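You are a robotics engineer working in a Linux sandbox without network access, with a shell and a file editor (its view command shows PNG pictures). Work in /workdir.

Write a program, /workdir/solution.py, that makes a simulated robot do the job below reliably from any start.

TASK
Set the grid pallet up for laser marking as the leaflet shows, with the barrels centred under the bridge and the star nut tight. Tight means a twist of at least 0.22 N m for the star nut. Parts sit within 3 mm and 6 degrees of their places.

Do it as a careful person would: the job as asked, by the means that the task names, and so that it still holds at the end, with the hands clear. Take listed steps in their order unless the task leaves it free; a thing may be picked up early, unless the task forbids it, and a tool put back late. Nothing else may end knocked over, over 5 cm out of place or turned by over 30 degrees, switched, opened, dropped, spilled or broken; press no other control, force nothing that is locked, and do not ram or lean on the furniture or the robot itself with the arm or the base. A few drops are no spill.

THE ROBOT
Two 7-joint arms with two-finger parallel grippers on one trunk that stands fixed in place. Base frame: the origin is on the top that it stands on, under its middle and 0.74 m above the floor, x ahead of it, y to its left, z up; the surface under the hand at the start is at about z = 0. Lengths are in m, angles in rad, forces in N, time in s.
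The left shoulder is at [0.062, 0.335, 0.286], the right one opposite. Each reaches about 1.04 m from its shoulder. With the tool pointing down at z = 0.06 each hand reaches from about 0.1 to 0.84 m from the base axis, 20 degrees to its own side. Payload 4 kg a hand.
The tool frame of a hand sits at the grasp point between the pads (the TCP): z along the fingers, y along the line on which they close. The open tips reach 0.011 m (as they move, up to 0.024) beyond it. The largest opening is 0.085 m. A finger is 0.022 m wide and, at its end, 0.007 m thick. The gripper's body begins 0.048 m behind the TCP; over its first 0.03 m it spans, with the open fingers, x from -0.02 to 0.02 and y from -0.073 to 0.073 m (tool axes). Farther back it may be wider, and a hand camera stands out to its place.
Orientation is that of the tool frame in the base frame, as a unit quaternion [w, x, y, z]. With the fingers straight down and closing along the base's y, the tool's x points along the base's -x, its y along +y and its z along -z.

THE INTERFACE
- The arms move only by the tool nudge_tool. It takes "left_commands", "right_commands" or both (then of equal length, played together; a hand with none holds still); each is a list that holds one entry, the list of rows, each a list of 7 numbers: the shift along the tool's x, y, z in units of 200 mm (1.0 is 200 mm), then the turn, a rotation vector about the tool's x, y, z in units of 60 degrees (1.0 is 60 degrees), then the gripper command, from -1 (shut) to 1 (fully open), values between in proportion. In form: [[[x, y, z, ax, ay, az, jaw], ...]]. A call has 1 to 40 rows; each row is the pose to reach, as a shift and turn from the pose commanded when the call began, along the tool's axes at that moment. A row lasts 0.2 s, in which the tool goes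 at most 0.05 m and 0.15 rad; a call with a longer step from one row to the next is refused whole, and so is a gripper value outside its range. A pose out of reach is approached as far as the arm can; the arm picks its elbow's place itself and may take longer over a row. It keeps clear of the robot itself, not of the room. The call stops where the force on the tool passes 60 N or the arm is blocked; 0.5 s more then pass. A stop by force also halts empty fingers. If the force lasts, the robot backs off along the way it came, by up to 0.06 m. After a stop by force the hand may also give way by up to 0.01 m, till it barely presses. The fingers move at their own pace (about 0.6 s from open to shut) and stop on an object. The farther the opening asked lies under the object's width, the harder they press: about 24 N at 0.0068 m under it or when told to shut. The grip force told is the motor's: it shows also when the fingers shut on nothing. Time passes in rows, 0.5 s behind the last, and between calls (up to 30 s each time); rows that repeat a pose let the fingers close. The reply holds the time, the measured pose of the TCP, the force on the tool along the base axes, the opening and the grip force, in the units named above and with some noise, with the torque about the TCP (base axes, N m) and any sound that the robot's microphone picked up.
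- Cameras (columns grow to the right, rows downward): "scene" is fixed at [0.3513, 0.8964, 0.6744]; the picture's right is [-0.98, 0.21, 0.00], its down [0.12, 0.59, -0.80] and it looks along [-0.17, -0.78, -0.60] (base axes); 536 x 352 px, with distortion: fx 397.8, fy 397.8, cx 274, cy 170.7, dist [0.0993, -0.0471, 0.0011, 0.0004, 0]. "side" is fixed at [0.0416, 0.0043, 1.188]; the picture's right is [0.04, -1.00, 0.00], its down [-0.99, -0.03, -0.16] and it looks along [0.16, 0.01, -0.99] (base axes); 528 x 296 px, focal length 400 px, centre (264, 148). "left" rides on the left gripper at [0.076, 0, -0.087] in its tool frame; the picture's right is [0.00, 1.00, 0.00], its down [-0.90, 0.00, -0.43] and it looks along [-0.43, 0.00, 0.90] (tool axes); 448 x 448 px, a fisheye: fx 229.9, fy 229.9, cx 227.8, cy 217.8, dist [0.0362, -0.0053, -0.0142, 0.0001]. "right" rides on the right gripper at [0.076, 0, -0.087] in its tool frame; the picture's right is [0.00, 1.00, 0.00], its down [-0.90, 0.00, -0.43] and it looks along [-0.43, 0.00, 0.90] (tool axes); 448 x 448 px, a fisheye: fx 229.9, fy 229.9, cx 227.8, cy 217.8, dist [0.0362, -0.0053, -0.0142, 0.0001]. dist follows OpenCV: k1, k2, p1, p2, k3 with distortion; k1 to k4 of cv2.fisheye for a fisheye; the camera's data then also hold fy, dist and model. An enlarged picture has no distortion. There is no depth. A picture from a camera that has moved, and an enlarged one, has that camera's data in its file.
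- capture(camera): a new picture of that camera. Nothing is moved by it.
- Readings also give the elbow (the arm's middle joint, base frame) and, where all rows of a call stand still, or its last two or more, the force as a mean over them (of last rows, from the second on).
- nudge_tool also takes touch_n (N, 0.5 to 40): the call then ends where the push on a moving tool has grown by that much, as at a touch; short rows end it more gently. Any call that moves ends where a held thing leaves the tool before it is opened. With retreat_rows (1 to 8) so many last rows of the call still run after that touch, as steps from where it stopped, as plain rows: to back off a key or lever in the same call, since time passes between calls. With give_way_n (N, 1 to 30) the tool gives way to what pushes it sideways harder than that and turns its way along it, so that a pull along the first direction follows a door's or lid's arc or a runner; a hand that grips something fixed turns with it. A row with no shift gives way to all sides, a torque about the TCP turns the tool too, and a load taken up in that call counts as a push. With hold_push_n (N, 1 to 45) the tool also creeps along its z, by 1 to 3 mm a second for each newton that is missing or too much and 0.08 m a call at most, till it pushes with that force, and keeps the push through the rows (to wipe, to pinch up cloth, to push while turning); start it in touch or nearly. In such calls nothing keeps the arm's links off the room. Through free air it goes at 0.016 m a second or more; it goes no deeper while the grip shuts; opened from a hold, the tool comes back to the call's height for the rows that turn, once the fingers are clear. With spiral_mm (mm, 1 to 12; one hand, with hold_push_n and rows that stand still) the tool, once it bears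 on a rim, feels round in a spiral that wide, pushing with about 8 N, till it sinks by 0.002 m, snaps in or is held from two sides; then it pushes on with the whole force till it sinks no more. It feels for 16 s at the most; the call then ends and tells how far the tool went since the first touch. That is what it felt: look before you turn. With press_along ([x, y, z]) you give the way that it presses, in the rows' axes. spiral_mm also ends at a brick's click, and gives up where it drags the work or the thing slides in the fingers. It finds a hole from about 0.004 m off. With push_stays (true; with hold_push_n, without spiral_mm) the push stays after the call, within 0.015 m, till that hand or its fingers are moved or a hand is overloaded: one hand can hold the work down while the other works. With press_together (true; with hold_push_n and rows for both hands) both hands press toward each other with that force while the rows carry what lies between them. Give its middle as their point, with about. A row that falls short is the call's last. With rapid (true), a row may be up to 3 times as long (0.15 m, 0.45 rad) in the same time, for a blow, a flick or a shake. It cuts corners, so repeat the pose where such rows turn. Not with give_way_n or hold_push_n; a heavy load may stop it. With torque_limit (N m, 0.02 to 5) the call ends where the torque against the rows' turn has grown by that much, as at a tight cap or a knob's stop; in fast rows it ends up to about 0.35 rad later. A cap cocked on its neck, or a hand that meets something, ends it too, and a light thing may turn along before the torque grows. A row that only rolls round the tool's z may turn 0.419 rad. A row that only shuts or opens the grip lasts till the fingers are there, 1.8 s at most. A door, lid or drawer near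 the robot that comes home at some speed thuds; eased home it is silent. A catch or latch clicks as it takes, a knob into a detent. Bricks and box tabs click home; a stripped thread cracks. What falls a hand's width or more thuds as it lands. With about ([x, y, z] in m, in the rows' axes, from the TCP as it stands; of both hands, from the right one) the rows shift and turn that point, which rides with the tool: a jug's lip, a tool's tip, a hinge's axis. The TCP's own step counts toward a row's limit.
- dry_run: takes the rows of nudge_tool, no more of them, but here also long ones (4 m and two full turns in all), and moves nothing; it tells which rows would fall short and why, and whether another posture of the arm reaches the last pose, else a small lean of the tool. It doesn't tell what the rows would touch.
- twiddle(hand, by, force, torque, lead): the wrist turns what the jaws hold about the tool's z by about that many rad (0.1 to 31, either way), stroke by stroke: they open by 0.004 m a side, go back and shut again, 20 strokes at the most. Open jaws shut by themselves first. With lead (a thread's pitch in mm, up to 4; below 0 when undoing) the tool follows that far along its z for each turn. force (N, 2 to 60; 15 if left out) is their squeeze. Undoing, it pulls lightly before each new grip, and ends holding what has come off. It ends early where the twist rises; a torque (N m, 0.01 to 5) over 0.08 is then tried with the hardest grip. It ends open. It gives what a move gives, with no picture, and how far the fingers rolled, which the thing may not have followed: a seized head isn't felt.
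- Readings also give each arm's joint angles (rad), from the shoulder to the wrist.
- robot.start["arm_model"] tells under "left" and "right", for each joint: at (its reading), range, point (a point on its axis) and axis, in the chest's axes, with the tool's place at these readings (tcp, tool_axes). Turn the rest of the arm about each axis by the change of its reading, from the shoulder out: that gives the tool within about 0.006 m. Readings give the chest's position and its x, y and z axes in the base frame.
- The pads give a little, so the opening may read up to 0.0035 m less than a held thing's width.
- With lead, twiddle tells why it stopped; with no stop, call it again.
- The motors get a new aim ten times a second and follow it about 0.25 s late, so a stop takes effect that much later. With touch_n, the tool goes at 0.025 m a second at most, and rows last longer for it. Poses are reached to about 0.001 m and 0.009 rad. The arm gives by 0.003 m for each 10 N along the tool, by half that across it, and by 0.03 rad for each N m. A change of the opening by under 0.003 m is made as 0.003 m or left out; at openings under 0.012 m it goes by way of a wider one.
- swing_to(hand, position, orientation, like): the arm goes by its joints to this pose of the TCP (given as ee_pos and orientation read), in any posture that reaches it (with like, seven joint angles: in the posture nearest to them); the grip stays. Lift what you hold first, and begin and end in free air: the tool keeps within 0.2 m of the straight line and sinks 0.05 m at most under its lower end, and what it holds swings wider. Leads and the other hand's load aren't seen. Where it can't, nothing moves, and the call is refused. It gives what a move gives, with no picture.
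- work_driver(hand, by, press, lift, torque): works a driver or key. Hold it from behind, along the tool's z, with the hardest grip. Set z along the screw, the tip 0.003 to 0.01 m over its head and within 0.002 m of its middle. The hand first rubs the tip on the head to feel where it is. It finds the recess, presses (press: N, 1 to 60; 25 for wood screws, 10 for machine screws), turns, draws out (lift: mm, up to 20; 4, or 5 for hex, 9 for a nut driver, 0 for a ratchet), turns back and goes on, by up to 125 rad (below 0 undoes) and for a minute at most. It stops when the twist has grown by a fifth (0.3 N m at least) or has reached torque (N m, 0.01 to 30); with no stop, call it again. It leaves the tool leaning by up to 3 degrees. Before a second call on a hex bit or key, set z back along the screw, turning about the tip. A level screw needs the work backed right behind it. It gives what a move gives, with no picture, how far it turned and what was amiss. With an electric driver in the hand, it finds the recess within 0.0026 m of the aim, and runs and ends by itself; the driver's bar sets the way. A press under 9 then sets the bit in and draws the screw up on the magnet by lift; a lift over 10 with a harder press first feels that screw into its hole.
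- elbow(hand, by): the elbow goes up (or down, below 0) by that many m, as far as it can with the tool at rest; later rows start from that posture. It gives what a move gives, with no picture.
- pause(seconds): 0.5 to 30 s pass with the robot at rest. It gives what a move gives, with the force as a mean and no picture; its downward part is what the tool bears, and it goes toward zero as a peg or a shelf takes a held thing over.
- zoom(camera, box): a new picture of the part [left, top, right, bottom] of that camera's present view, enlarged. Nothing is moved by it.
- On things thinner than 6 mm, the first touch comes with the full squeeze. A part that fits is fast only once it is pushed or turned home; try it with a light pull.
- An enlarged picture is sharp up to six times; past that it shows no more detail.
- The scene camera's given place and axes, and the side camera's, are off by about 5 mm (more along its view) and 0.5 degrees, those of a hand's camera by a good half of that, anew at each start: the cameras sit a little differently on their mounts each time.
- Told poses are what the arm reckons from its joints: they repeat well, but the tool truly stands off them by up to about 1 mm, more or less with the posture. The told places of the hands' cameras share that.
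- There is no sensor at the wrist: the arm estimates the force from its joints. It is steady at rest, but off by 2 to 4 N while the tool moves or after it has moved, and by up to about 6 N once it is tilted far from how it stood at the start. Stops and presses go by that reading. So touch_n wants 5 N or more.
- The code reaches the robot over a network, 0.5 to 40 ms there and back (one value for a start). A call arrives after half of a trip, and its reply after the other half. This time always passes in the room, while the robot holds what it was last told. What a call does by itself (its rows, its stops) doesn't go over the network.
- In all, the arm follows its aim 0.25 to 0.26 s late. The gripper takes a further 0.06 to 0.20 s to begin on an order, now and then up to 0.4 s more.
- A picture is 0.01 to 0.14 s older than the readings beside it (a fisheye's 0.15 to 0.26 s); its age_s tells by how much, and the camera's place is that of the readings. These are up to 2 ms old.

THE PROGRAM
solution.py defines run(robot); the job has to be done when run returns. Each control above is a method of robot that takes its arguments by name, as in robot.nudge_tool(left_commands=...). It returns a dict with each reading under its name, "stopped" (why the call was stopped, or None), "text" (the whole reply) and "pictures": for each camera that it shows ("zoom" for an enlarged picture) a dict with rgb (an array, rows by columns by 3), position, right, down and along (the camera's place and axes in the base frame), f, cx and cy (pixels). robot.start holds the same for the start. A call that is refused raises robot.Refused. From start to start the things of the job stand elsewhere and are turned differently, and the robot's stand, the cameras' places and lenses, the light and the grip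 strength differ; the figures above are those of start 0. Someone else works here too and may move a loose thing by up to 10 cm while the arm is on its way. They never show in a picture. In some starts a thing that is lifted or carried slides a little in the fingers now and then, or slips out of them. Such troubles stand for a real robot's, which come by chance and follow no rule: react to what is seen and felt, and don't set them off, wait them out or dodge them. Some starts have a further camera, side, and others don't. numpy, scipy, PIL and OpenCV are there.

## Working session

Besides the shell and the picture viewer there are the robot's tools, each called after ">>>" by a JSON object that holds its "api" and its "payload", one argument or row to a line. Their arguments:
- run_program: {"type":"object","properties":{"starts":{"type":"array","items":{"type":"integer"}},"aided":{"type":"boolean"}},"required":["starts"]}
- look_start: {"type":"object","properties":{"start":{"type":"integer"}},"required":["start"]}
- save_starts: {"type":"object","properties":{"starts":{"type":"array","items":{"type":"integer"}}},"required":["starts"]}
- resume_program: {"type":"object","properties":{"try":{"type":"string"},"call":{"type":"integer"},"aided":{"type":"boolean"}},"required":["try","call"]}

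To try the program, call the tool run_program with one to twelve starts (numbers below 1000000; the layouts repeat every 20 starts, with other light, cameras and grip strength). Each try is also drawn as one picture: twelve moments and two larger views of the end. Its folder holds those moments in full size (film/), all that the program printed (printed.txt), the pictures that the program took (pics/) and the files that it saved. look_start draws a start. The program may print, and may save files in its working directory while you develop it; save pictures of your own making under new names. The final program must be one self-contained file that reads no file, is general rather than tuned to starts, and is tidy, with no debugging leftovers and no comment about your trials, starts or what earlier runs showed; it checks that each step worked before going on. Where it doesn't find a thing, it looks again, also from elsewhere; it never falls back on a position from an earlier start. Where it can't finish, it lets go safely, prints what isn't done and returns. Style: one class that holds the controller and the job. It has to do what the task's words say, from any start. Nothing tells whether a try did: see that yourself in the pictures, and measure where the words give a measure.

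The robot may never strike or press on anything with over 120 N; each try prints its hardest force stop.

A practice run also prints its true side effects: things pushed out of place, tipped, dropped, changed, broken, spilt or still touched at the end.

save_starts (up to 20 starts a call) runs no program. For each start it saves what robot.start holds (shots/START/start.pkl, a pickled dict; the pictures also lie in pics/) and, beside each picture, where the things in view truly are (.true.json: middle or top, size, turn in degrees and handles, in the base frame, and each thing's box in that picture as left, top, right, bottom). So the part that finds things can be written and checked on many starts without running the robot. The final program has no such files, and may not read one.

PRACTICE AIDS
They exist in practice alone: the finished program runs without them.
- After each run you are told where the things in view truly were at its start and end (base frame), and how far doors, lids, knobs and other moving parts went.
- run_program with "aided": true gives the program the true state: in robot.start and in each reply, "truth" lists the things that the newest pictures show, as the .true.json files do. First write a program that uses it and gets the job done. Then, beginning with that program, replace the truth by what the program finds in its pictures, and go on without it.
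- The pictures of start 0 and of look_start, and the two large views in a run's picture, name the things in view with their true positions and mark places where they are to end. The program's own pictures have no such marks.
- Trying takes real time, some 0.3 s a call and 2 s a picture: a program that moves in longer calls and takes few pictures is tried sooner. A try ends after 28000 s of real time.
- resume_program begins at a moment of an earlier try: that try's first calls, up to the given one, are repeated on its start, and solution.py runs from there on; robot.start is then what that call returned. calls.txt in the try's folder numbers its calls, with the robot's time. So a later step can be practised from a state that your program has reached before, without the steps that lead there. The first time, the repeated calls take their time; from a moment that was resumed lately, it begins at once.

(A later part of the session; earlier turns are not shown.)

```bash
cd /workdir; sed -n 1,470p src/d_job.py
```

```text
# ----------------------------------------------------------------------------------------- job

CRUISE = 0.16                   # height of the TCP on its way over the bench
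OPEN = 0.085
STEEP_LEANS = [0.6, -0.6, 0.79, -0.79, 0.97, -0.97]         # of the hand, for a quarter turn of a part
LEANS = [0.0, 0.12, -0.12, 0.25, -0.25, 0.4, -0.4, 0.7, -0.7, 0.87, -0.87, *STEEP_LEANS]
LOOKOUTS = [(0.0, 0.36), (-0.6, 0.42), (-1.15, 0.3), (1.1, 0.3)]            # outward bearing and radius
LOOK_YAWS = (0.0, 1.2, -1.2)    # how the cameras are turned there in the first and in further rounds
GRID_VIEWS = [(-1.9, 0.22), (-1.2, 0.115), (1.9, 0.115), (1.2, 0.22),       # yaw and height
              (0.6, 0.16), (-0.6, 0.16), (-1.6, 0.16), (1.6, 0.16)]
SHIFTS = [(0, 0), (0, 0.002), (0, 0.006), (0.007, 0.001), (-0.007, 0.001)]  # of a grip: aside and up
KNUCKLES = [(x, 0, -0.045, 0.016) for x in (-0.006, 0.006)]                 # balls between the fingers
AWKWARD, HOPELESS = 8.0, 30.0   # the cost of a move that may well fail, and of one not worth trying
WIDELY = 0.016                  # how far from its place a part is sought that may have been moved
BENCH = (0.33, 0.55)            # how far from its middle things may lie
TWIST = 0.33                    # N m on the star nut, half as much again as the job asks


def hover(pose):
    """Where the hand stands to look at what it takes or has left at this pose."""
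    return shift(z=0.035) @ pose @ shift(z=-0.04)


def lifted(pose, height):
    return shift(z=max(height - pose[2, 3], 0.0)) @ pose


def close_to(a, b, distance, angle):
    step = step_between(a, b)
    return np.linalg.norm(step[:3]) < distance and np.linalg.norm(step[3:]) < angle


def paced(way, pace):
    """Poses along a way, at most `pace` apart, and closer together at both ends."""
    steps = np.array([step_between(a, b) for a, b in zip(way, way[1:])])
    rows = np.r_[0, np.cumsum(np.maximum(np.linalg.norm(steps[:, :3], axis=1) / pace,
                                         np.linalg.norm(steps[:, 3:], axis=1) / 0.125) + 1e-6)]
    count = int(rows[-1]) + 3
    speed = np.minimum(np.minimum(np.arange(count), np.arange(count)[::-1]) + 1, 3)
    places = np.interp(np.cumsum(speed) / speed.sum() * rows[-1], rows, np.arange(len(way)))
    legs = np.minimum(places.astype(int), len(steps) - 1)
    return [way[leg] @ twist(steps[leg] * (place - leg)) for leg, place in zip(legs, places)]


def lean_of(pose):
    return np.arctan2(-pose[2, 0], -pose[2, 2])


def upright_for(grip, goals):
    """The goals, without repeats, at which a hand that holds a part so has its fingers down."""
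    poses = goals @ grip
    usable = np.flatnonzero((poses[:, 2, 2] < -0.55) & (np.abs(poses[:, 2, 1]) < 0.05))
    return goals[usable[np.unique(poses[usable, :3, :3].round(2).reshape(-1, 9), True, axis=0)[1]]]


def clasps(grip, width, body, surface):
    """Whether the fingers can shut this far on a part, given as boxes and as points, the palm clear of it."""
    palm = np.array(KNUCKLES + [ball for ball in hand_balls(width) if ball[3] > 0.015])
    x, y, z = apply(np.linalg.inv(grip), surface).T
    return ((box_distance(apply(grip, palm[:, :3]), body).min(axis=1) > palm[:, 3]).all()
            and (np.abs(y[(np.abs(x) < 0.013) & (z < tip_reach(width))]) < width / 2 + 0.0015).all())


def shallow(kind, grip, width):
    """How much deeper the finger tips have to go lest they ride up over the thin tag."""
    return max(apply(grip, (0, 0, tip_reach(width)))[2] + 0.002, 0.0) if kind is TAG else 0.0


def middle_of(thing):
    return apply(thing.pose, thing.kind.middle)


def top_of(thing):
    return apply(thing.pose, thing.kind.corners)[:, 2].max()


def around(kind, pose):
    """Points that frame a part at this pose."""
    return apply(pose, (kind.corners - kind.middle) * 1.2 + kind.middle)


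class PalletJob:
    """Drives the two arms and sets the pallet up."""

    def __init__(self, robot):
        self.robot = robot
        self.readings = dict(robot.start)
        model = robot.start["arm_model"]
        axes = [*model["left"]["point"][1::2], model["left"]["tcp"]]
        self.links = np.linalg.norm(np.diff(axes, axis=0), axis=1)
        self.shoulder = {hand: np.add([*model[hand]["point"][0][:2], 0],
                                      robot.start["chest position"]) for hand in HANDS}
        self.opening = {hand: OPEN for hand in HANDS}
        # boxes of the stand and the arms' bases, later also of the leaflet and the wall
        self.tall = [rod((0, 0, 0), (0, 0, 0.05), 0.05), rod((0, 0, 0.09), (-0.16, 0, 0.73), 0.025),
                     (shift(-0.012, 0, 0.085), (0.088, 0.03, 0.01), 0.0)]
        self.tall += [rod(point * (1, 1, 0), point, 0.052) for point in self.shoulder.values()]
        self.sight = {}             # the TCP in the axes of each hand's camera
        self.correction = {hand: np.eye(4) for hand in HANDS}     # of the told camera pose
        self.gain = {hand: np.ones(3) for hand in HANDS}          # white balance
        self.first_views = {hand: self.picture(hand, dict(robot.start["pictures"][hand]))
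                            for hand in HANDS}
        self.centre = None          # of the bench
        self.pallet = {}            # its pose, as each hand finds it
        self.by_tint = None         # its holes, from the bluest ring to the reddest
        self.low = []               # boxes of the pallet, its stud, the rack and the tray
        self.keep_out = [rod(point * (1, 1, 0), point, 0.064)      # where no loose part can lie
                         for point in self.shoulder.values()]
        self.things = []
        self.held = None
        self.doubts = []            # places that were searched closely, with the kind sought
        self.tried = []             # tool poses not to be chosen again, with a distance and an angle
        self.headroom = 0.0         # the height that clears a missing part if it still stands on end
        self.shaken = False         # whether what lies on the pallet needs another look

    # ------------------------------------------------------------------------------------ arms

    def call(self, control, **arguments):
        """Works a control of the arms; gives why it was stopped or refused, or else an empty text."""
        try:
            self.readings.update(getattr(self.robot, control)(**arguments))
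        except self.robot.Refused:
            return "refused"
        return self.readings["stopped"] or ""

    def tool(self, hand):
        pose = shift(*self.readings[hand + "_ee_pos"])
        pose[:3, :3] = Rotation.from_quat(np.roll(self.readings[hand + "_orientation"], -1)).as_matrix()
        return pose

    def wrist(self, pose):
        return pose[:3, 3] - self.links[2] * pose[:3, 2]

    def posture(self, hand, pose):
        """Bearing, lift, bend and the three wrist angles that give this pose with the elbow up."""
        upper, fore, _ = self.links
        reach = self.wrist(pose) - self.shoulder[hand]
        bend = np.arccos(np.clip((reach @ reach - upper ** 2 - fore ** 2) / (2 * upper * fore), -1, 1))
        bearing = np.arctan2(reach[1], reach[0])
        lift = (np.arctan2(np.hypot(*reach[:2]), reach[2])
                - np.arctan2(fore * np.sin(bend), upper + fore * np.cos(bend)))
        rest = turn("y", -lift - bend) @ turn("z", -bearing) @ pose @ turn("z", np.pi)
        return np.array([bearing, lift, bend, np.arctan2(rest[1, 2], rest[0, 2]),
                         np.arccos(rest[2, 2]), np.arctan2(rest[2, 1], -rest[2, 0])])

    def joint_room(self, hand, pose):
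        """How far the joint nearest to the end of its range is from it."""
        _, _, bend, roll, pitch, spin = self.posture(hand, pose)
        return min(2.5 - bend, bend - 0.3, 2.0 - pitch, pitch - 0.15, 2.9 - abs(roll), 2.9 - abs(spin))

    def elbow(self, hand, pose):
        bearing, lift = self.posture(hand, pose)[:2]
        return self.shoulder[hand] + apply(turn("z", bearing) @ turn("y", lift), (0, 0, self.links[0]))

    def arm_rods(self, hand, pose):
        elbow, wrist = self.elbow(hand, pose), self.wrist(pose)
        return [rod(self.shoulder[hand], elbow, 0.055), rod(elbow, wrist, 0.055),
                rod(wrist, pose[:3, 3], 0.1)]

    def on_bench(self, but=None):
        """Boxes of all that lies on the bench."""
        return self.low + [box for thing in self.things if thing is not but and thing is not self.held
                           for box in boxes_of(thing.kind, thing.pose)]

    def obstacles(self, hand, but=None):
        """What this hand must keep clear of while the other one is parked."""
        parked = self.arm_rods(OTHER[hand], self.lookout(OTHER[hand], -1))
        return packed(self.tall + parked + self.on_bench(but))

    def balls(self, hand):
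        """Balls in the tool frame that fill the hand and the part in it."""
        if not self.held:
            return hand_balls(self.opening[hand])
        kind = self.held.kind
        grid = itertools.product(*[np.linspace(-half, half, int(half / 0.008) + 2) for half in kind.half])
        load = apply(np.linalg.inv(self.held.grip), kind.middle + np.array(list(grid)))
        return np.vstack([hand_balls(self.held.width), np.c_[load, np.zeros(len(load))]])

    def gaps(self, hand, poses, balls, obstacles):
        """Room left between each obstacle, the bench last, and the hand and forearm at these poses."""
        centres = []
        for pose in poses:
            centres += [apply(pose, balls[:, :3]),
                        np.linspace(self.wrist(pose), self.elbow(hand, pose), 4)]
        centres = np.vstack(centres)
        radii = np.tile(np.r_[balls[:, 3], np.full(4, 0.05)], len(poses))
        room = box_distance(centres, obstacles) - 1.3 * radii[:, None]
        return np.r_[room.min(axis=0), (centres[:, 2] - 1.5 * radii)[radii > 0.01].min()]

    def lookout(self, hand, index):
        """A pose high over the bench; the last of them is the hand's parking place."""
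        bearing, radius = LOOKOUTS[index]
        bearing *= SIDE[hand]
        x, y = self.shoulder[hand][:2] + radius * np.array([np.cos(bearing), np.sin(bearing)])
        return hand_pose((x, y, 0.3), bearing)

    def swing(self, hand, pose):
        """Goes to a pose by the joints, which brings the elbow up; tells whether there was a way."""
        bearing, lift, bend, roll, pitch, spin = self.posture(hand, pose)
        side = SIDE[hand]
        return not self.call(
            "swing_to", hand=hand, position=pose[:3, 3].tolist(),
            orientation=np.roll(Rotation.from_matrix(pose[:3, :3]).as_quat(), 1).tolist(),
            like=[-side * bearing, lift, 0.0, bend, side * roll, pitch, side * spin])

    def follow(self, hand, poses, **options):
        """Plays poses as rows; tells whether they ran to their end."""
        for first in range(0, len(poses), 40):
            tool, batch = self.tool(hand), poses[first:first + 40]
            rows = [[*(step_between(tool, pose) / np.repeat([0.2, np.pi / 3], 3)).tolist(),
                     2 * self.opening[hand] / OPEN - 1] for pose in batch]
            stopped = self.call("nudge_tool", **{hand + "_commands": [rows]}, **options)
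            if stopped or not close_to(self.tool(hand), batch[-1], 0.006, 0.05):
                return False
        return True

    def slide(self, hand, goal, pace=0.02, **options):
        """Goes straight to a pose, by `pace` a row."""
        start = self.tool(hand)
        step = step_between(start, goal)
        count = int(max(np.linalg.norm(step[:3]) / pace, np.linalg.norm(step[3:]) / 0.1)) + 1
        return self.follow(hand, start @ twist(np.linspace(0, step, count + 1)[1:]), **options)

    def settle(self, hand, goal, within=0.0003):
        """Goes to a pose nearby and works off what the sticking joints miss it by."""
        self.slide(hand, goal, 0.01)
        for tries in range(12):
            tool = self.tool(hand)
            miss = step_between(tool, goal)
            if max(apart(tool, goal), 0.06 * np.linalg.norm(miss[3:])) < within * (1 + tries / 12):
                break
            self.follow(hand, [tool @ twist(0.6 * miss)])

    def lower(self, hand, height, pace, force):
        """Goes straight down to a height, or until it meets this force; gives the way left."""
        tool = self.tool(hand)
        self.slide(hand, shift(z=height - tool[2, 3]) @ tool, pace, touch_n=force)
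        return self.tool(hand)[2, 3] - height

    def set_jaws(self, hand, width):
        self.opening[hand] = min(width, OPEN)
        self.follow(hand, [self.tool(hand)] * 2)

    def arc(self, hand, start, goal, inward):
        """Poses round the shoulder from one pose to another, bowed inward."""
        def polar(pose):
            x, y, _ = self.wrist(pose) - self.shoulder[hand]
            bearing = np.arctan2(y, x)
            return bearing, np.hypot(x, y), heading(turn("z", -bearing) @ pose), lean_of(pose)

        ends, poses = np.array([polar(start), polar(goal)]), []
        for share in np.linspace(0, 1, 25)[1:-1]:
            bearing, radius, yaw, lean = ends[0] + share * (ends[1] - ends[0])
            radius = max(radius - min(2 * np.sin(np.pi * share), 1.0) * inward, min(radius, 0.27))
            wrist = self.shoulder[hand] + (radius * np.cos(bearing), radius * np.sin(bearing), 0)
            pose = hand_pose(wrist, bearing + yaw, lean) @ shift(z=self.links[2])
            poses.append(shift(z=-pose[2, 3]) @ pose)
        return [start, *poses, goal]

    def raised(self, hand, way, least):
        """The way at such heights that the hand and its load pass over all that lies on the bench."""
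        balls, heights = self.balls(hand), []
        bench = packed(self.on_bench() + [(shift(z=-1), (2, 2, 1.02), 0.0)])
        for pose in way:
            pose = lifted(pose, least)
            while (box_distance(apply(pose, balls[:, :3]), bench).min(axis=1) - balls[:, 3]).min() < 0.018:
                pose = shift(z=0.005) @ pose
            heights.append(pose[2, 3])
        along = np.r_[0, np.cumsum([apart(a, b) for a, b in zip(way, way[1:])])]
        slopes = np.array(heights) - 0.6 * np.maximum(np.abs(along - along[:, None]) - 0.03, 0)
        return [lifted(pose, height) for pose, height in zip(way, slopes.max(axis=1))]

    def route(self, hand, goal, floors):
        """The way to a pose, no lower than one of these heights, that leaves room enough."""
        start, obstacles, best = self.tool(hand), self.obstacles(hand), (-np.inf, [])
        for least, inward in itertools.product(floors, (0, 0.06, 0.14, -0.08)):
            if best[0] > 0.01 or close_to(lifted(start, 1), lifted(goal, 1), 0.015, 0.2):
                break
            way = self.raised(hand, self.arc(hand, start, goal, inward), least)
            room = min(self.gaps(hand, way[1:-1], self.balls(hand), obstacles).min(),
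                       0.02 + min(self.joint_room(hand, pose) for pose in way) / 5)
            best = max(best, (room - 0.01 * least, way), key=lambda option: option[0])
        return [start, *best[1], goal]

    def travel(self, hand, goal):
        """Rises, goes round what is in the way and comes down to a pose; tells whether it got there.

        Where the arm falls short or its shoulder winds up, it backs off, unwinds at its parking
        place and tries a higher way, at last by its joints.
        """
        other, home = OTHER[hand], self.lookout(hand, -1)
        if apart(self.tool(other), self.lookout(other, -1)) > 0.02 and self.pallet:
            self.park(other)
        pace = 0.024 if self.held else 0.036
        lowest = [0.04, CRUISE] if self.held else [max(CRUISE, self.headroom)]
        for attempt, floors in enumerate((lowest + [0.24, 0.32], [0.24, 0.32], [0.3])):
            if attempt:
                self.slide(hand, lifted(self.tool(hand) @ shift(z=-0.03), 0.2))
                if self.follow(hand, paced(self.route(hand, home, floors), pace)):
                    self.swing(hand, home)
            if attempt == 2 and not self.swing(hand, lifted(goal, 0.3)):
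                break
            if self.follow(hand, paced(self.route(hand, goal, floors), pace)):
                if attempt or np.abs(self.readings[hand + "_joint angles"][:3]).max() < 2.7:
                    return True
            if self.held and not self.holds(self.held):
                break
        return False

    def park(self, hand):
        self.travel(hand, self.lookout(hand, -1))

    # --------------------------------------------------------------------------------- looking

    def picture(self, hand, data, aim=None):
        """A picture with its camera's true pose and colours, and with what blocks its view."""
        if "tool" not in data:
            data["tool"], data["width"] = self.tool(hand), self.readings[hand + "_width"]
        pose, tcp = np.eye(4), data["tool"][:3, 3]
        pose[:3, :3] = np.c_[data["right"], data["down"], data["along"]]
        sight = self.sight.setdefault(hand, (tcp - data["position"]) @ pose[:3, :3])
        pose[:3, 3] = tcp - pose[:3, :3] @ sight
        rgb = np.float32(data["rgb"] * self.gain[hand])
        distance = pose[2, 3] if aim is None else np.linalg.norm(aim - pose[:3, 3])
        return SimpleNamespace(
            hand=hand, data=data, rgb=rgb, maps=colour_maps(rgb, distance / data["f"]), f=data["f"],
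            cx=data["cx"], cy=data["cy"], fisheye=data["dist"] if data.get("model") == "fisheye" else None,
            pose=pose @ self.correction[hand],
            blinds=finger_boxes(data["tool"], data["width"]) + self.tall)

    def look(self, hand, points=None):
        """A picture of the hand's camera, enlarged round the points if there are any."""
        self.call("pause", seconds=0.5)
        if points is None:
            return self.picture(hand, dict(self.robot.capture(camera=hand)["pictures"][hand]))
        view = self.first_views[hand]
        pixels = project(view, apply(view.data["tool"] @ np.linalg.inv(self.tool(hand)), points))
        size = np.array(view.rgb.shape[1::-1]) - 1
        low, high = np.clip(pixels.min(axis=0), 0, size), np.clip(pixels.max(axis=0), 0, size)
        half = np.clip(max(high - low) / 2 + 8, 38, 150)
        middle = np.clip((low + high) / 2, half, size - half)
        box = [int(value) for value in (*(middle - half), *(middle + half))]
        data = dict(self.robot.zoom(camera=hand, box=box)["pictures"]["zoom"])
        return self.picture(hand, data, points.mean(axis=0))

    def screened(self, pictures, point, but=None):
        """The pictures, with the known things near a point added to what blocks their view."""
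        boxes = self.on_bench(but)
        near = box_distance(np.array([point]), packed(boxes))[0] < 0.12
        boxes = [(shift(z=-0.0015) @ pose, *size) for pose, *size in itertools.compress(boxes, near)]
        return [SimpleNamespace(**{**vars(picture), "blinds": picture.blinds + boxes})
                for picture in pictures]

    def look_round(self, yaw):
        """Pictures of the whole bench, with the cameras turned by a yaw but for the parking places."""
        pictures = []
        for hand in HANDS:
            self.opening[hand] = OPEN
            for index in range(len(LOOKOUTS)):
                turned = turn("z", SIDE[hand] * yaw if index < len(LOOKOUTS) - 1 else 0)
                self.travel(hand, self.lookout(hand, index) @ turned)
                pictures.append(self.look(hand))
        return pictures

    def look_about(self, point, height, points=None):
        """Pictures of one place from three sides, taken from as near to it as a hand gets."""
        options, height = [], max(height, self.headroom)
        for hand in HANDS:
            x, y = point[:2] - self.shoulder[hand][:2]
            bearing, obstacles = np.arctan2(y, x), self.obstacles(hand)
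            for radius in np.arange(0.3, 0.75, 0.02):
                above = apply(turn("z", bearing), (radius, 0, height)) + self.shoulder[hand] * (1, 1, 0)
                poses = [hand_pose(above, bearing + yaw) @ shift(0.03) for yaw in (-1.9, 0.0, 1.9)]
                room = min(self.gaps(hand, poses, hand_balls(OPEN), obstacles).min() - 0.005,
                           min(self.joint_room(hand, pose) for pose in poses))
                options.append((abs(radius - np.hypot(x, y)) + 0.05 * radius + 100 * max(-room, 0),
                                hand, poses))
        _, hand, poses = min(options, key=lambda option: option[0])
        self.opening[hand] = OPEN
        if self.posture(hand, self.tool(hand))[5] * self.posture(hand, poses[0])[5] < 0:
            poses.reverse()
        pictures = []
        for pose in poses:
            self.travel(hand, pose)
            pictures.append(self.look(hand, points))
        return pictures

    def find_bench(self):
        """Finds the pallet, the leaflet and the parts, and calibrates the cameras."""
        for hand in HANDS:
            self.swing(hand, self.lookout(hand, 0))
        pictures = []
        for yaw in LOOK_YAWS:
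            pictures += self.look_round(yaw)
            places = search(pictures, PALLET, PALLET.rests, (0.35, 0.0), (0.3, 0.5), 0.003)
            if places:
                break
        else:
            raise RuntimeError("the pallet was not found")
        pallet = places[0][1]
        x, y = pallet[:2, 3]
        self.centre = x - 0.04, y
        for picture in pictures:
            picture.blinds += boxes_of(PALLET, pallet)
        self.tall.append((shift(x + 0.375, y, 0.5), (0.02, 1.0, 0.5), 0.0))      # the wall
        for _, leaflet in search(pictures, LEAFLET, [np.eye(4)], (x + 0.2, y), (0.15, 0.5), 0.003)[:1]:
            self.tall.append((leaflet @ turn("y", 0.5) @ shift(z=0.15), (0, 0.21, 0.15), 0.003))
            self.keep_out.append((leaflet @ shift(0.105), (0.1, 0.232, 0.08), 0.0))
        self.low += boxes_of(PALLET, pallet)
        for hand in HANDS[::-1]:
            self.calibrate(hand, pallet)
        self.low = boxes_of(PALLET, self.pallet["left"])
        pictures = [self.picture(picture.hand, picture.data) for picture in pictures]
        for kind in (RACK, TRAY):
            for _, pose in search(pictures, kind, kind.rests, self.centre, BENCH, 0.003):
                if self.vacant(kind, pose):
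                    self.low += boxes_of(kind, pose)
                    self.keep_out += boxes_of(kind, shift(z=0.003) @ pose)
                    break
        for kind, count in KIT:
            places = search(pictures, kind, [shift(z=kind.stand) @ kind.rests[0]], self.centre, BENCH)
            places.sort(key=lambda place: -place[0] - 0.4 * mat_round(pictures, kind, place[1]))
            for _, pose in places:
                if count and self.vacant(kind, pose):
                    self.things.append(loose_part(kind, pose))
                    count -= 1

    def calibrate(self, hand, pallet):
        """Looks at the hole grid from several sides for the camera's true pose and the pallet's."""
        bearing = np.arctan2(*(pallet[:3, 3] - self.shoulder[hand])[1::-1])
        views = []
        for yaw, height in GRID_VIEWS:
            self.travel(hand, hand_pose((*pallet[:2, 3], height), bearing + yaw) @ shift(-0.04))
            picture = self.look(hand, apply(pallet, HOLES * (1.1, 1.1, 1)))
            seen, share = fit([picture], PALLET, pallet, pallet, (0.014, 0.014, 0, 0, 0, 0.06),
                              (0.02, 0.02, 0.02, 0.03, 0.03, 0.1))
            if share > 0.35:
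                views.append((picture, seen))
            if len(views) == 4:
                break
        if len(views) < 2:
            raise RuntimeError("the pallet's holes could not be made out")

        def misses(guess):
            grid = apply(shift(*guess[6:8]) @ turn("z", guess[8]), HOLES)
            result = [guess[:3] / 0.004, guess[3:6] / 0.006]
            for picture, seen in views:
                camera = picture.pose @ twist(guess[:6])
                rays = apply(np.linalg.inv(picture.pose) @ seen, HOLES) @ camera[:3, :3].T
                met = camera[:3, 3] + rays * (TOP - camera[2, 3]) / rays[:, 2:]
                result.append((met - grid)[:, :2].ravel() / MM)
            return np.concatenate(result)

        best = least_squares(misses, np.r_[np.zeros(6), pallet[:2, 3], heading(pallet)], x_scale=MM).x
        self.correction[hand] = twist(best[:6])
        self.pallet[hand] = shift(*best[6:8]) @ turn("z", best[8])
        face = np.median([colour_at(picture, apply(seen, HOLES + (0.015, 0.015, 0)))
                          for picture, seen in views], axis=(0, 1))
        self.gain[hand] = face.mean() / face
        rings = np.stack([circle(9, 20, *at) for at in GRID])
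        tints = []
        for picture, seen in views:
            red, _, blue = np.moveaxis(colour_at(picture, apply(seen, rings)).mean(axis=1), -1, 0)
            tints.append(np.log(red / blue))
        self.by_tint = HOLES[np.argsort(np.median(tints, axis=0))]

    def vacant(self, kind, pose):
        """Whether a thing could rest here, beside or upon all that is known."""
        middle, bottom = apply(pose, kind.middle), bottom_of(kind, pose)
```

```bash
cd /workdir; sed -n 470,944p src/d_job.py
```

```text
        middle, bottom = apply(pose, kind.middle), bottom_of(kind, pose)
        free = box_distance(middle[None], packed(self.keep_out + self.tall + self.on_bench())).min()
        borne = box_distance(np.array([(*middle[:2], bottom)]), packed(self.on_bench())).min()
        return free > min(kind.half) / 2 - 0.002 and (borne < 0.012 or bottom < kind.stand + 0.005)

    def identify(self, kind, point, guesses, again=True):
        """Looks closely at a place; gives the share of a part's edges seen there, and the part."""
        size = np.linalg.norm(kind.half) + 0.01
        pictures = self.screened(self.look_about(point, 0.125, point + circle(size / MM, 0)), point)
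        solid = packed([(shift(z=-0.001) @ pose, *sizes) for pose, *sizes in self.on_bench()])
        options = [locate(pictures, kind, point, solid)]
        options += [refit(pictures, kind, guess, 0.012) for guess in guesses]
        for hole in apply(self.pallet[pictures[0].hand], HOLES) if kind is PIN else []:
            if np.hypot(*(hole - point)[:2]) < 0.012:
                options.append(fit(pictures, PIN, shift(*hole) @ shift(z=-SOCKET), shift(*hole),
                                   np.zeros(6), np.repeat([0.0005, 0.01], 3)))
        plain = np.inf if kind in (PIN, BARREL) else 0.6       # no other thing passes for it so well
        share, pose = max(((share * (share > plain or self.vacant(kind, pose)), pose)
                           for pose, share in options),
                          key=lambda option: option[0] + 0.04 * (option[1][2, 2] > 0.9))   # few turn over
        middle = apply(pose, kind.middle)
        if again and share > 0.28 and np.hypot(*(middle - point)[:2]) > 0.02:
            return self.identify(kind, middle, [pose], False)
        return share, loose_part(kind, pose, pictures[0].hand)

    def seek(self, kind, pictures, centre, reach, hint=None):
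        """Looks closely at the likeliest places of a missing part in these pictures, and lists it."""
        def near(a, b):
            return np.hypot(*(a - b)[:2]) < 0.02

        rests = [shift(z=height) @ rest for rest in kind.rests for height in {0, kind.stand, 0.02, 0.04}
                 if apply(rest, kind.middle)[2] < 0.025]
        found = [(score + 0.15 * mat_round(pictures, kind, pose) ** 4, apply(pose, kind.middle), pose)
                 for score, pose in search(pictures, kind, rests, centre, reach) if self.vacant(kind, pose)]
        places = []
        for score, point, _ in sorted(found + [(0.6, hint, None)], key=lambda place: -place[0]):
            if point is not None and not any(near(point, other) for _, other in places):
                doubts = sum(sought is kind and near(point, other) for sought, other in self.doubts)
                places.append((score - 0.15 * doubts, point))
        best = 0.36, None
        for _, point in sorted(places, key=lambda place: -place[0])[:5]:
            self.doubts.append((kind, point))
            guesses = [pose for _, middle, pose in found if near(point, middle)][:6]
            best = max(best, self.identify(kind, point, guesses), key=lambda option: option[0])
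            if best[0] > 0.45:
                break
        if best[1] is not None:
            self.things.insert(0, best[1])
            self.things[0].sure, self.headroom = best[0] > 0.45, 0.0

    def lose(self, thing, point=None):
        """Strikes a part from the list and looks for it where it was thought to be and round a point."""
        self.things = [other for other in self.things if other is not thing]
        self.headroom = top_of(thing) + 0.05 if thing.turns else 0.0
        point = middle_of(thing) if point is None else point
        self.seek(thing.kind, self.look_about(point, CRUISE), point[:2], (0.18, 0.18), middle_of(thing))

    def measure(self, thing, pictures, span=0.008):
        """Tells whether the pictures show a part about where it was thought to lie, and corrects that."""
        pictures = self.screened(pictures, middle_of(thing), thing)
        pose, share = lengthwise(pictures, thing.kind, *refit(pictures, thing.kind, thing.pose, span))
        if share > 0.4:
            thing.pose, thing.seen_by = pose, pictures[0].hand
        return share > 0.4

    def examine(self, thing):
        """Measures a part from three sides."""
        points = around(thing.kind, thing.pose)
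        return self.measure(thing, self.look_about(middle_of(thing), CRUISE, points), WIDELY)

    # -------------------------------------------------------------------------------- planning

    def cost(self, hand, pose, width, openings, obstacles):
        """How awkward it is to take or leave a part at this pose, and the best opening for it."""
        way = [pose, shift(z=0.012) @ pose, shift(z=0.035) @ pose, hover(pose),
               lifted(pose, CRUISE), lifted(hover(pose), CRUISE)]
        room = min(self.joint_room(hand, pose) for pose in way[:1] + way[3:])
        if room < 0 or pose[2, 3] + tip_reach(width) * pose[2, 2] - 0.011 * abs(pose[2, 0]) < 0.0005:
            return np.inf, None
        best, shut = (np.inf, None), self.gaps(hand, way[:1], hand_balls(width), obstacles)
        for rank, extra in enumerate(openings):
            opening = min(width + extra, OPEN)
            gaps = np.minimum(self.gaps(hand, way, hand_balls(opening), obstacles), shut)
            crowding = (np.clip(1 - gaps / 0.01, 0, 1) ** 2).sum() + 3000 * max(-gaps.min(), 0)
            best = min(best, (crowding + 0.4 * rank, opening))
            if crowding < 0.4 or shut.min() < -0.005:
                break
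        repeats = sum(apart(pose, other) < distance and close_to(pose, other, distance, angle)
                      for other, distance, angle in self.tried)
        return best[0] + max(1 - room / 0.4, 0) ** 2 + 4 * repeats, best[1]

    def grips(self, thing, jaws, leans):
        """Ways to hold a part: (cost for being lopsided, tool pose, that pose on the part, width)."""
        kind, up = thing.kind, thing.pose[2, :3]
        shifts = [(aside, higher) for aside, higher in SHIFTS if higher < 0.003 or not kind.rounding]
        for rank, way in enumerate(jaws):
            spots = [spot for spot in way.spots if thing.turns or spot[2] == way.spots[0][2]]
            for axis in way.axes[np.abs(way.axes @ up) < (0.1 if thing.flat else 0.72)]:
                pose = levelled(kind, thing.pose, up - (axis @ up) * axis)
                from_part, (x, y, _) = np.linalg.inv(pose), pose[:3, :3] @ axis
                for spot, lean, (aside, higher) in itertools.product(spots, leans, shifts):
                    point = apply(pose, spot) + aside * np.array([-y, x, 0])
                    point[2] = (max(point[2] - 0.006, 0.0008) + higher
                                + 0.006 * np.cos(lean) + 0.011 * abs(np.sin(lean)))
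                    tool = hand_pose(point, np.arctan2(x, -y), lean)
                    tool = tool @ shift(z=0.006 - tip_reach(way.width))
                    grip = from_part @ tool
                    cost = (3 * abs(lean) + 40 * abs(spot[0]) + 150 * higher + 300 * abs(aside)
                            + (6 + 1000 * higher) * abs(axis @ up) + 0.5 * rank
                            + (500 * shallow(kind, grip, way.width)) ** 2)
                    yield cost, tool, grip, way.width

    def best_release(self, hand, grip, width, goals, obstacles):
        """The cheapest of these poses to bring a part to that is held so: (cost, pose)."""
        best = np.inf, None
        for goal in upright_for(grip, goals):
            pose = goal @ grip
            cost = 0.1 * abs(self.posture(hand, pose)[5]) + abs(lean_of(pose))
            if cost < best[0]:
                cost += self.cost(hand, pose, width, (0.012, 0.006), obstacles)[0]
                best = min(best, (cost, goal), key=lambda option: option[0])
        return best

    def plan(self, thing, goals, obstacles, jaws, leans=LEANS):
        """The cheapest way to move a part to one of the goals; goals and obstacles are for each hand."""
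        goals = {hand: variants(thing.kind, goals[hand]) for hand in HANDS}
        body, surface = packed(boxes_of(thing.kind, np.eye(4))), skin(thing.kind, 3000)[0]
        best, limit = SimpleNamespace(cost=HOPELESS), HOPELESS
        for lopsided, pose, grip, width in sorted(self.grips(thing, jaws, leans), key=lambda grip: grip[0]):
            if lopsided > limit:
                break
            if not (len(upright_for(grip, goals["left"]))
                    and clasps(grip, width, body, surface + thing.kind.middle)):
                continue
            for hand in HANDS:
                cost, opening = self.cost(hand, pose, width, (0.02, 0.012, 0.006), obstacles[hand])
                away = step_between(self.tool(hand), hover(pose))
                cost += lopsided + 0.5 * min(np.linalg.norm(away[:3]), 0.6) + 0.1 * np.linalg.norm(away[3:])
                if cost < best.cost:
                    leaving, goal = self.best_release(hand, grip, width, goals[hand], obstacles[hand])
                    if cost + leaving < best.cost:
                        best = SimpleNamespace(cost=cost + leaving, hand=hand, pick=pose, grip=grip,
                                               width=width, opening=opening, goal=goal, step=None)
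                        limit = (lopsided + best.cost) / 2
        return best

    def free_spots(self, hand, thing, rest):
        """Poses for a part to rest so on the bare mat, where it is easy to get at, turned all round."""
        points = np.array([(x, self.centre[1] + y, 0.015)
                           for x in np.arange(0.12, 0.53, 0.02) for y in np.arange(-0.46, 0.47, 0.02)])
        room = box_distance(points, self.obstacles(hand, but=thing)).min(axis=1) - max(thing.kind.half)
        reach = np.abs(np.hypot(*(points - self.shoulder[hand])[:, :2].T) - 0.44)
        merit = (np.minimum(room, 0.06) - np.maximum(reach - 0.14, 0)
                 - 0.05 * np.hypot(*(points - middle_of(thing))[:, :2].T))
        spot = shift(*points[merit.argmax(), :2])
        return [spot @ turn("z", yaw) @ rest for yaw in np.arange(16) * np.pi / 8]

    def pushes(self, thing):
        """Ways to push a part lengthwise into the open: (cost, hand, tool pose behind it, shift)."""
        kind, lengths = thing.kind, np.arange(0, 0.33, 0.01)
        body = apply(thing.pose, skin(kind, 200)[0] + kind.middle)
        others = packed(self.keep_out + self.tall + self.on_bench(but=thing))
        obstacles = {hand: self.obstacles(hand, but=thing) for hand in HANDS}
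        for forth, aslant in itertools.product((0, np.pi), (0, 0.04, -0.04, 0.1, -0.1, 0.2, -0.2)):
            yaw = heading(thing.pose) + forth
            ahead = turn("z", yaw + aslant)[:3, 0]
            room = np.array([box_distance(body + length * ahead, others).min() for length in lengths])
            free = np.minimum.accumulate(room) > min(room[0], 0) - 0.002
            gains = (np.minimum(room, 0.03) - room[0] - 0.03 * lengths)[free]
            if gains.max() < 0.005:
                continue
            way = (lengths[gains.argmax()] + 0.01) * ahead
            x, y, _ = middle_of(thing) - (kind.half[0] + 0.02) * turn("z", yaw)[:3, 0]
            for hand, side, aside in itertools.product(HANDS, (1, -1), (0, 0.007, -0.007)):
                pose = hand_pose((x, y, tip_reach(0) + 0.001), yaw + side * np.pi / 2) @ shift(aside)
                cost = max(self.cost(hand, shift(*share * way) @ pose, 0, (0,), obstacles[hand])[0]
                           for share in np.linspace(0, 1, 6))
                yield cost + 10 * abs(aslant) + 200 * (abs(aside) - gains.max()), hand, pose, way

    def next_move(self, thing, step):
        """The plan that takes a part to its place, or else to the mat, nearer to upright if it can."""
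        kind, options = thing.kind, []
        obstacles = {hand: self.obstacles(hand, but=thing) for hand in HANDS}
        nearer = {hand: self.free_spots(hand, thing, kind.rests[max(thing.turns - 1, 0)]) for hand in HANDS}
        if thing.flat and not thing.turns:
            plan = self.plan(thing, {hand: [self.pallet[hand] @ step.place] for hand in HANDS},
                             obstacles, kind.jaws[:1], LEANS[:1] if kind is NUT else LEANS)
            plan.step = step
            options.append((plan.cost - 4 * step.tries, plan))
        if not options or options[0][0] > 2:
            plan = self.plan(thing, nearer, obstacles, kind.jaws)
            options.append((plan.cost, plan))
        if thing.turns and options[0][0] > 8:       # it may first go where the turn comes easier
            spots = np.vstack([self.free_spots(hand, thing, thing.rest)[::2] for hand in HANDS])
            onward = np.array([self.plan(loose_part(kind, spot), nearer, obstacles, kind.jaws,
                                         STEEP_LEANS).cost for spot in spots])
            easy = dict.fromkeys(HANDS, spots[onward < onward.min() + 1])
            plan = self.plan(thing, easy, obstacles, kind.jaws)
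            options.append((plan.cost + onward.min() + 2, plan))
        options = [option for option in options if option[1].cost < HOPELESS]
        return min(options, key=lambda option: option[0], default=(0, None))[1]

    # -------------------------------------------------------------------------------- handling

    def holds(self, thing):
        """Whether the opening of the hand that took a part still tells of it."""
        least, most = thing.openings
        return least < self.readings[thing.hand + "_width"] < most

    def push_out(self, thing):
        """Pushes a hemmed-in part out along the mat with shut fingers; tells whether it was tried."""
        if thing.kind.rounding or abs(thing.pose[2, 0]) > 0.1 or bottom_of(thing.kind, thing.pose) > 0.003:
            return False
        cost, hand, pose, way = min(self.pushes(thing), key=lambda push: push[0], default=[np.inf] * 4)
        if cost > AWKWARD:
            return False
        self.opening[hand] = 0.0
        if self.travel(hand, shift(z=0.04) @ pose):
            if self.lower(hand, pose[2, 3], 0.003, 8) < 0.002:
                self.slide(hand, shift(*way) @ self.tool(hand), 0.005, touch_n=15)
                thing.pose = shift(*self.tool(hand)[:2, 3] - pose[:2, 3]) @ thing.pose
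            self.slide(hand, shift(z=0.04) @ self.tool(hand))
        return True

    def take(self, thing, step):
        """Goes to a part, measures it and grips it; gives the plan for it, or None."""
        kind, measured = thing.kind, None
        sure, thing.sure = thing.sure, False
        for _ in range(5):
            plan = self.next_move(thing, step)
            if sure and (plan is None or plan.cost > AWKWARD) and self.push_out(thing) or plan is None:
                self.lose(thing)
                return None
            hand, above = plan.hand, hover(plan.pick)
            if measured == hand and close_to(self.tool(hand), above, 0.02, 0.4):
                break
            self.opening[hand] = min(plan.width + 0.03, OPEN)
            if not self.travel(hand, above):
                self.tried.append((plan.pick, 0.04, 0.45))
                return None
            measured = hand
            if not self.measure(thing, [self.look(hand, around(kind, thing.pose))]) and not sure:
                self.lose(thing)
                return None
        self.opening[hand] = plan.opening
        self.tried += [(plan.pick @ turn("z", yaw), 0.004 * step.tries, 0.2) for yaw in (0, np.pi)]
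        rise = np.clip(top_of(thing) - plan.pick[2, 3] + 0.034, 0.012, 0.06)
        self.settle(hand, plan.pick @ shift(z=-rise), 0.0006)
        deeper = min(shallow(kind, plan.grip, plan.width), 0.004)
        self.slide(hand, shift(z=-deeper) @ plan.pick, 0.003, touch_n=8)
        if self.tool(hand)[2, 3] < plan.pick[2, 3] + 0.003:
            self.set_jaws(hand, 0.0)
            thing.hand, thing.width = hand, plan.width
            thing.grip = plan.grip @ np.linalg.inv(plan.pick) @ self.tool(hand)
            thing.openings = plan.width - 0.005, plan.width + 0.003
            if not thing.flat:      # the pads may have caught it by its edges
                thing.openings = 0.68 * plan.width, plan.width + 0.009
            if (self.holds(thing) and (self.measure_grip(thing, lifted=False) or sure)
                    and close_to(thing.grip, plan.grip, 0.01, 0.3)):
                self.held = thing
                return plan
            self.set_jaws(hand, plan.opening)
        self.slide(hand, self.tool(hand) @ shift(z=-0.04))
        self.lose(thing)
        return None

    def measure_grip(self, thing, lifted=True):
        """Tells whether a part is seen in the fingers, and notes how; lifted, it may slide and tilt."""
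        tool, kind = self.tool(thing.hand), thing.kind
        expected = tool @ np.linalg.inv(thing.grip)
        corners = around(kind, expected)
        pictures = [self.look(thing.hand, np.vstack([corners, corners - (0, 0, 0.008 * lifted)]))]
        pads = shift(*apply(tool, (0, 0, tip_reach(thing.width) - 0.006))) @ turn("z", heading(tool))
        span, trust = (0.003, 0.002, 0, 0, 0, 0), (0.003, 0.002, 0.0001, 0.002, 0.002, 0.005)
        if lifted:
            span, trust = (0.004, 0.001, 0.008, 0, 0.15, 0), (0.0005, 0.001, 0.003, 0.002, 0.015, 0.005)
        pose, share = lengthwise(pictures, kind, *fit(pictures, kind, expected, pads, span, trust))
        if share > 0.3:
            thing.grip = np.linalg.inv(pose) @ tool
        return share > 0.3

    def measure_goal(self, hand, goal):
        """Where a goal on the pallet is, by the holes that the camera sees round the held part."""
        pallet = self.pallet[hand]
        near = HOLES[np.hypot(*(apply(pallet, HOLES) - goal[:3, 3])[:, :2].T) < 0.07]
        picture = self.look(hand, apply(pallet, near))
        picture.blinds += boxes_of(self.held.kind, self.tool(hand) @ np.linalg.inv(self.held.grip))
        picture.blinds += [box for thing in self.things if thing.placed
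                           for box in boxes_of(thing.kind, thing.pose)]
        seen, share = fit([picture], PALLET, pallet, shift(*goal[:3, 3]), (0.002, 0.002, 0, 0, 0, 0),
                          (0.002, 0.002, 0.001, 0.003, 0.003, 0.01))
        return seen @ np.linalg.inv(pallet) @ goal if share > 0.3 else goal

    def set_down(self, hand, goal, step=None):
        """Carries the held part over a goal and lowers it by touch; tells whether it got there."""
        thing, rims = self.held, step.rims if step else []
        doubt = 0.0 if thing.flat else 0.012         # how much lower an edge of it may hang
        entry = doubt + max(rims, default=0.005)
        slack = doubt + (0.01 if thing.kind is NUT else min(rims, default=0.016) / 2)
        self.slide(hand, shift(z=0.02) @ self.tool(hand), 0.008)
        above = shift(z=entry + 0.02) @ goal @ thing.grip
        if not (self.holds(thing) and self.travel(hand, above)):
            if self.holds(thing):
                self.tried.append((goal @ thing.grip, 0.04, 0.45))
            return False
        for _ in range(3):
            if not self.holds(thing):
                break
            self.measure_grip(thing)
            seen = self.measure_goal(hand, goal) if step else goal
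            seat = seen @ thing.grip
            self.settle(hand, shift(z=entry + 0.006) @ seat, 0.0003 if step else 0.001)
            if not self.holds(thing):
                break
            over = self.lower(hand, seat[2, 3] - 0.008, 0.002, 6) - 0.008
            if over > slack and all(abs(over - rim) > 0.005 for rim in rims):
                over = self.lower(hand, seat[2, 3] - 0.008, 0.002, 14) - 0.008
            elif over > slack:
                tool = self.tool(hand)
                self.follow(hand, [tool] * 2, hold_push_n=10, spiral_mm=3,
                            press_along=(-tool[2, :3]).tolist())
                over = self.lower(hand, seat[2, 3] - 0.008, 0.002, 6) - 0.008
            if over < slack:
                vars(thing).update(vars(loose_part(thing.kind, seen)))
                return self.holds(thing)
            self.slide(hand, shift(z=entry + 0.02 - over) @ self.tool(hand), 0.005)
        return False

    def let_go(self, hand):
        """Opens the fingers as far as there is room and backs off to look."""
        tool, thing = self.tool(hand), self.held
        width = max(thing.width, self.readings[hand + "_width"] - 0.001)
        opening = self.cost(hand, tool, width, (0.012, 0.006), self.obstacles(hand))[1]
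        self.set_jaws(hand, opening or width + 0.006)
        self.held = None
        self.slide(hand, tool @ shift(z=-0.04), 0.01)
        self.opening[hand] = min(thing.width + 0.03, OPEN)
        self.slide(hand, hover(tool))

    def lay_aside(self, hand):
        """Sets the held part down on the mat, as low as the fingers allow; tells whether it got there."""
        thing, obstacles = self.held, self.obstacles(hand)
        spots = variants(thing.kind, self.free_spots(hand, thing, thing.rest))
        for height in (0.0, 0.004, 0.008, 0.014):
            _, goal = self.best_release(hand, thing.grip, thing.width, shift(z=height) @ spots, obstacles)
            if goal is not None:
                return self.set_down(hand, goal)
        return False

    def recover(self, hand, goal):
        """Looks for the part that has left the fingers: at its goal if that is near, else all round."""
        thing, tool = self.held, self.tool(hand)
        self.held, self.shaken = None, True
        self.slide(hand, lifted(tool, CRUISE))
        self.opening[hand] = OPEN
        vars(thing).update(vars(loose_part(thing.kind, goal)))
        point = middle_of(thing)
        if (thing.kind is NUT or apart(tool, goal @ thing.grip) > 0.04 or not self.examine(thing)
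                or np.linalg.norm(middle_of(thing) - point) > 0.002):
            self.lose(thing, tool[:3, 3])

    def tighten(self, hand):
        """Screws the held nut down until its twist rises to the torque asked, and lets go of it."""
        nut = self.held
        tight = any("torque" in self.call("twiddle", hand=hand, by=31, torque=TWIST, lead=1.25)
                    for _ in range(5))
        turned = self.tool(hand) @ np.linalg.inv(nut.grip)
        nut.pose = shift(*nut.pose[:3, 3]) @ turn("z", heading(turned))
        self.let_go(hand)
        pictures = self.look_about(middle_of(nut), CRUISE + 0.02, around(NUT, nut.pose))
        seen, share = refit(pictures, NUT, nut.pose, 0.003, 0.007)
        if not tight or share < 0.3 or seen[2, 3] - nut.pose[2, 3] > 0.003:
            raise RuntimeError("the star nut could not be screwed down tight")

    # ------------------------------------------------------------------------------- the steps

    def steps(self):
        """The leaflet's steps. rims are the heights over its place at which a part may catch."""
        blue, red = self.by_tint[:2], self.by_tint[-2:]
        vee, nest = (shift(*pair.mean(axis=0)) @ turn("z", np.arctan2(*(pair[1] - pair[0])[1::-1]))
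                     for pair in (red, blue))
        stud = apply(self.pallet["left"], red.mean(axis=0))
        self.low.append(rod(stud, (*stud[:2], STUD_TOP - 0.004), 0.004))
        steps = [(PIN, shift(*hole) @ shift(z=-SOCKET), [SOCKET]) for hole in (*red, *blue)]
        steps += [(VEE, vee, [STUD_TOP - TOP, 0.018]), (NEST, nest, [0.018]),
                  (TAG, nest @ shift(z=0.022), [0.005, 0.002])]
        steps += [(BARREL, vee @ shift(x, 0, 0.033) @ turn("z", np.pi / 2), []) for x in (0.03, -0.03)]
        steps += [(BRIDGE, vee @ shift(z=0.033), [STUD_TOP - TOP - 0.042]),
                  (NUT, vee @ shift(z=0.052), [STUD_TOP - TOP - 0.052])]
        return [SimpleNamespace(kind=kind, place=place, rims=rims, thing=None, tries=0, rounds=0)
                for kind, place, rims in steps]

    def sits(self, thing, step):
        """Whether a part lies well within what the job allows of its place."""
        place, middle = self.pallet[thing.seen_by] @ step.place, shift(*thing.kind.middle)
        miss = step_between(place @ middle, thing.pose @ middle)
        askew = abs(np.sin(heading(thing.pose) - heading(place)))
        return (not thing.turns and np.hypot(*miss[:2]) < 0.0023 and abs(miss[2]) < 0.004
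                and np.hypot(*thing.pose[2, :2]) < 0.05 and (askew < 0.07 or thing.kind.period < np.pi))

    def work_on(self, step):
        """Brings a step one move nearer to being done."""
        kind = step.kind
        loose = [thing for thing in self.things if thing.kind is kind and not thing.placed]
        if not loose:
            self.seek(kind, self.look_round(LOOK_YAWS[step.rounds % len(LOOK_YAWS)]), self.centre, BENCH)
            step.rounds += 1
            return
        thing = loose[0]
        if kind is not NUT and self.sits(thing, step):
            step.thing, thing.placed = thing, True
            return
        plan = self.take(thing, step)
        if plan is None:
            return
        hand, there = plan.hand, self.set_down(plan.hand, plan.goal, plan.step)
        if there and plan.step and kind is NUT:
            self.tighten(hand)
            step.thing = thing
        elif there or self.holds(thing) and self.lay_aside(hand):
            self.let_go(hand)
            if not (self.measure(thing, [self.look(hand, around(kind, thing.pose))], 0.004)
                    or self.examine(thing)):
                self.lose(thing)
        elif self.holds(thing):
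            raise RuntimeError(f"the {kind.name} cannot be set down")
        else:
            self.recover(hand, plan.goal)

    def review(self, steps):
        """Looks again at the parts that merely lie in their places, and reopens the steps of strays."""
        steps = [step for step in steps if step.thing and step.kind in (TAG, BARREL, BRIDGE)]
        self.shaken = False
        if not steps:
            return
        points = np.vstack([around(step.kind, step.thing.pose) for step in steps])
        pictures = self.look_about((points.min(axis=0) + points.max(axis=0)) / 2, CRUISE, points)
        for step in steps:
            thing = step.thing
            if not (self.measure(thing, pictures, WIDELY) and self.sits(thing, step)):
                if not (self.examine(thing) and self.sits(thing, step)):
                    step.thing, thing.placed = None, False
                    self.lose(thing)

    def run(self):
        steps = []
        try:
            self.find_bench()
            steps = self.steps()
            while not all(step.thing for step in steps):
                step = next(step for step in steps if not step.thing)
                step.tries += 1
                if step.tries > 14:
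                    raise RuntimeError(f"the {step.kind.name} could not be put in its place")
                self.work_on(step)
                if self.shaken or step is steps[-3] and step.thing:
                    self.review(steps)
        except (RuntimeError, ValueError, self.robot.Refused) as trouble:
            missing = [step.kind.name for step in steps if not step.thing]
            print(f"Not done: {trouble}. Still to be set up: {', '.join(missing) or 'everything'}.")
        self.withdraw()

    def withdraw(self):
        """Lets go of what is still held and takes the hands clear."""
        if self.held:
            hand = self.held.hand
            if self.holds(self.held) and not self.lay_aside(hand):
                self.lower(hand, 0.0, 0.005, 6)
            self.let_go(hand)
        for hand in HANDS:
            self.park(hand)


def run(robot):
    PalletJob(robot).run()
```

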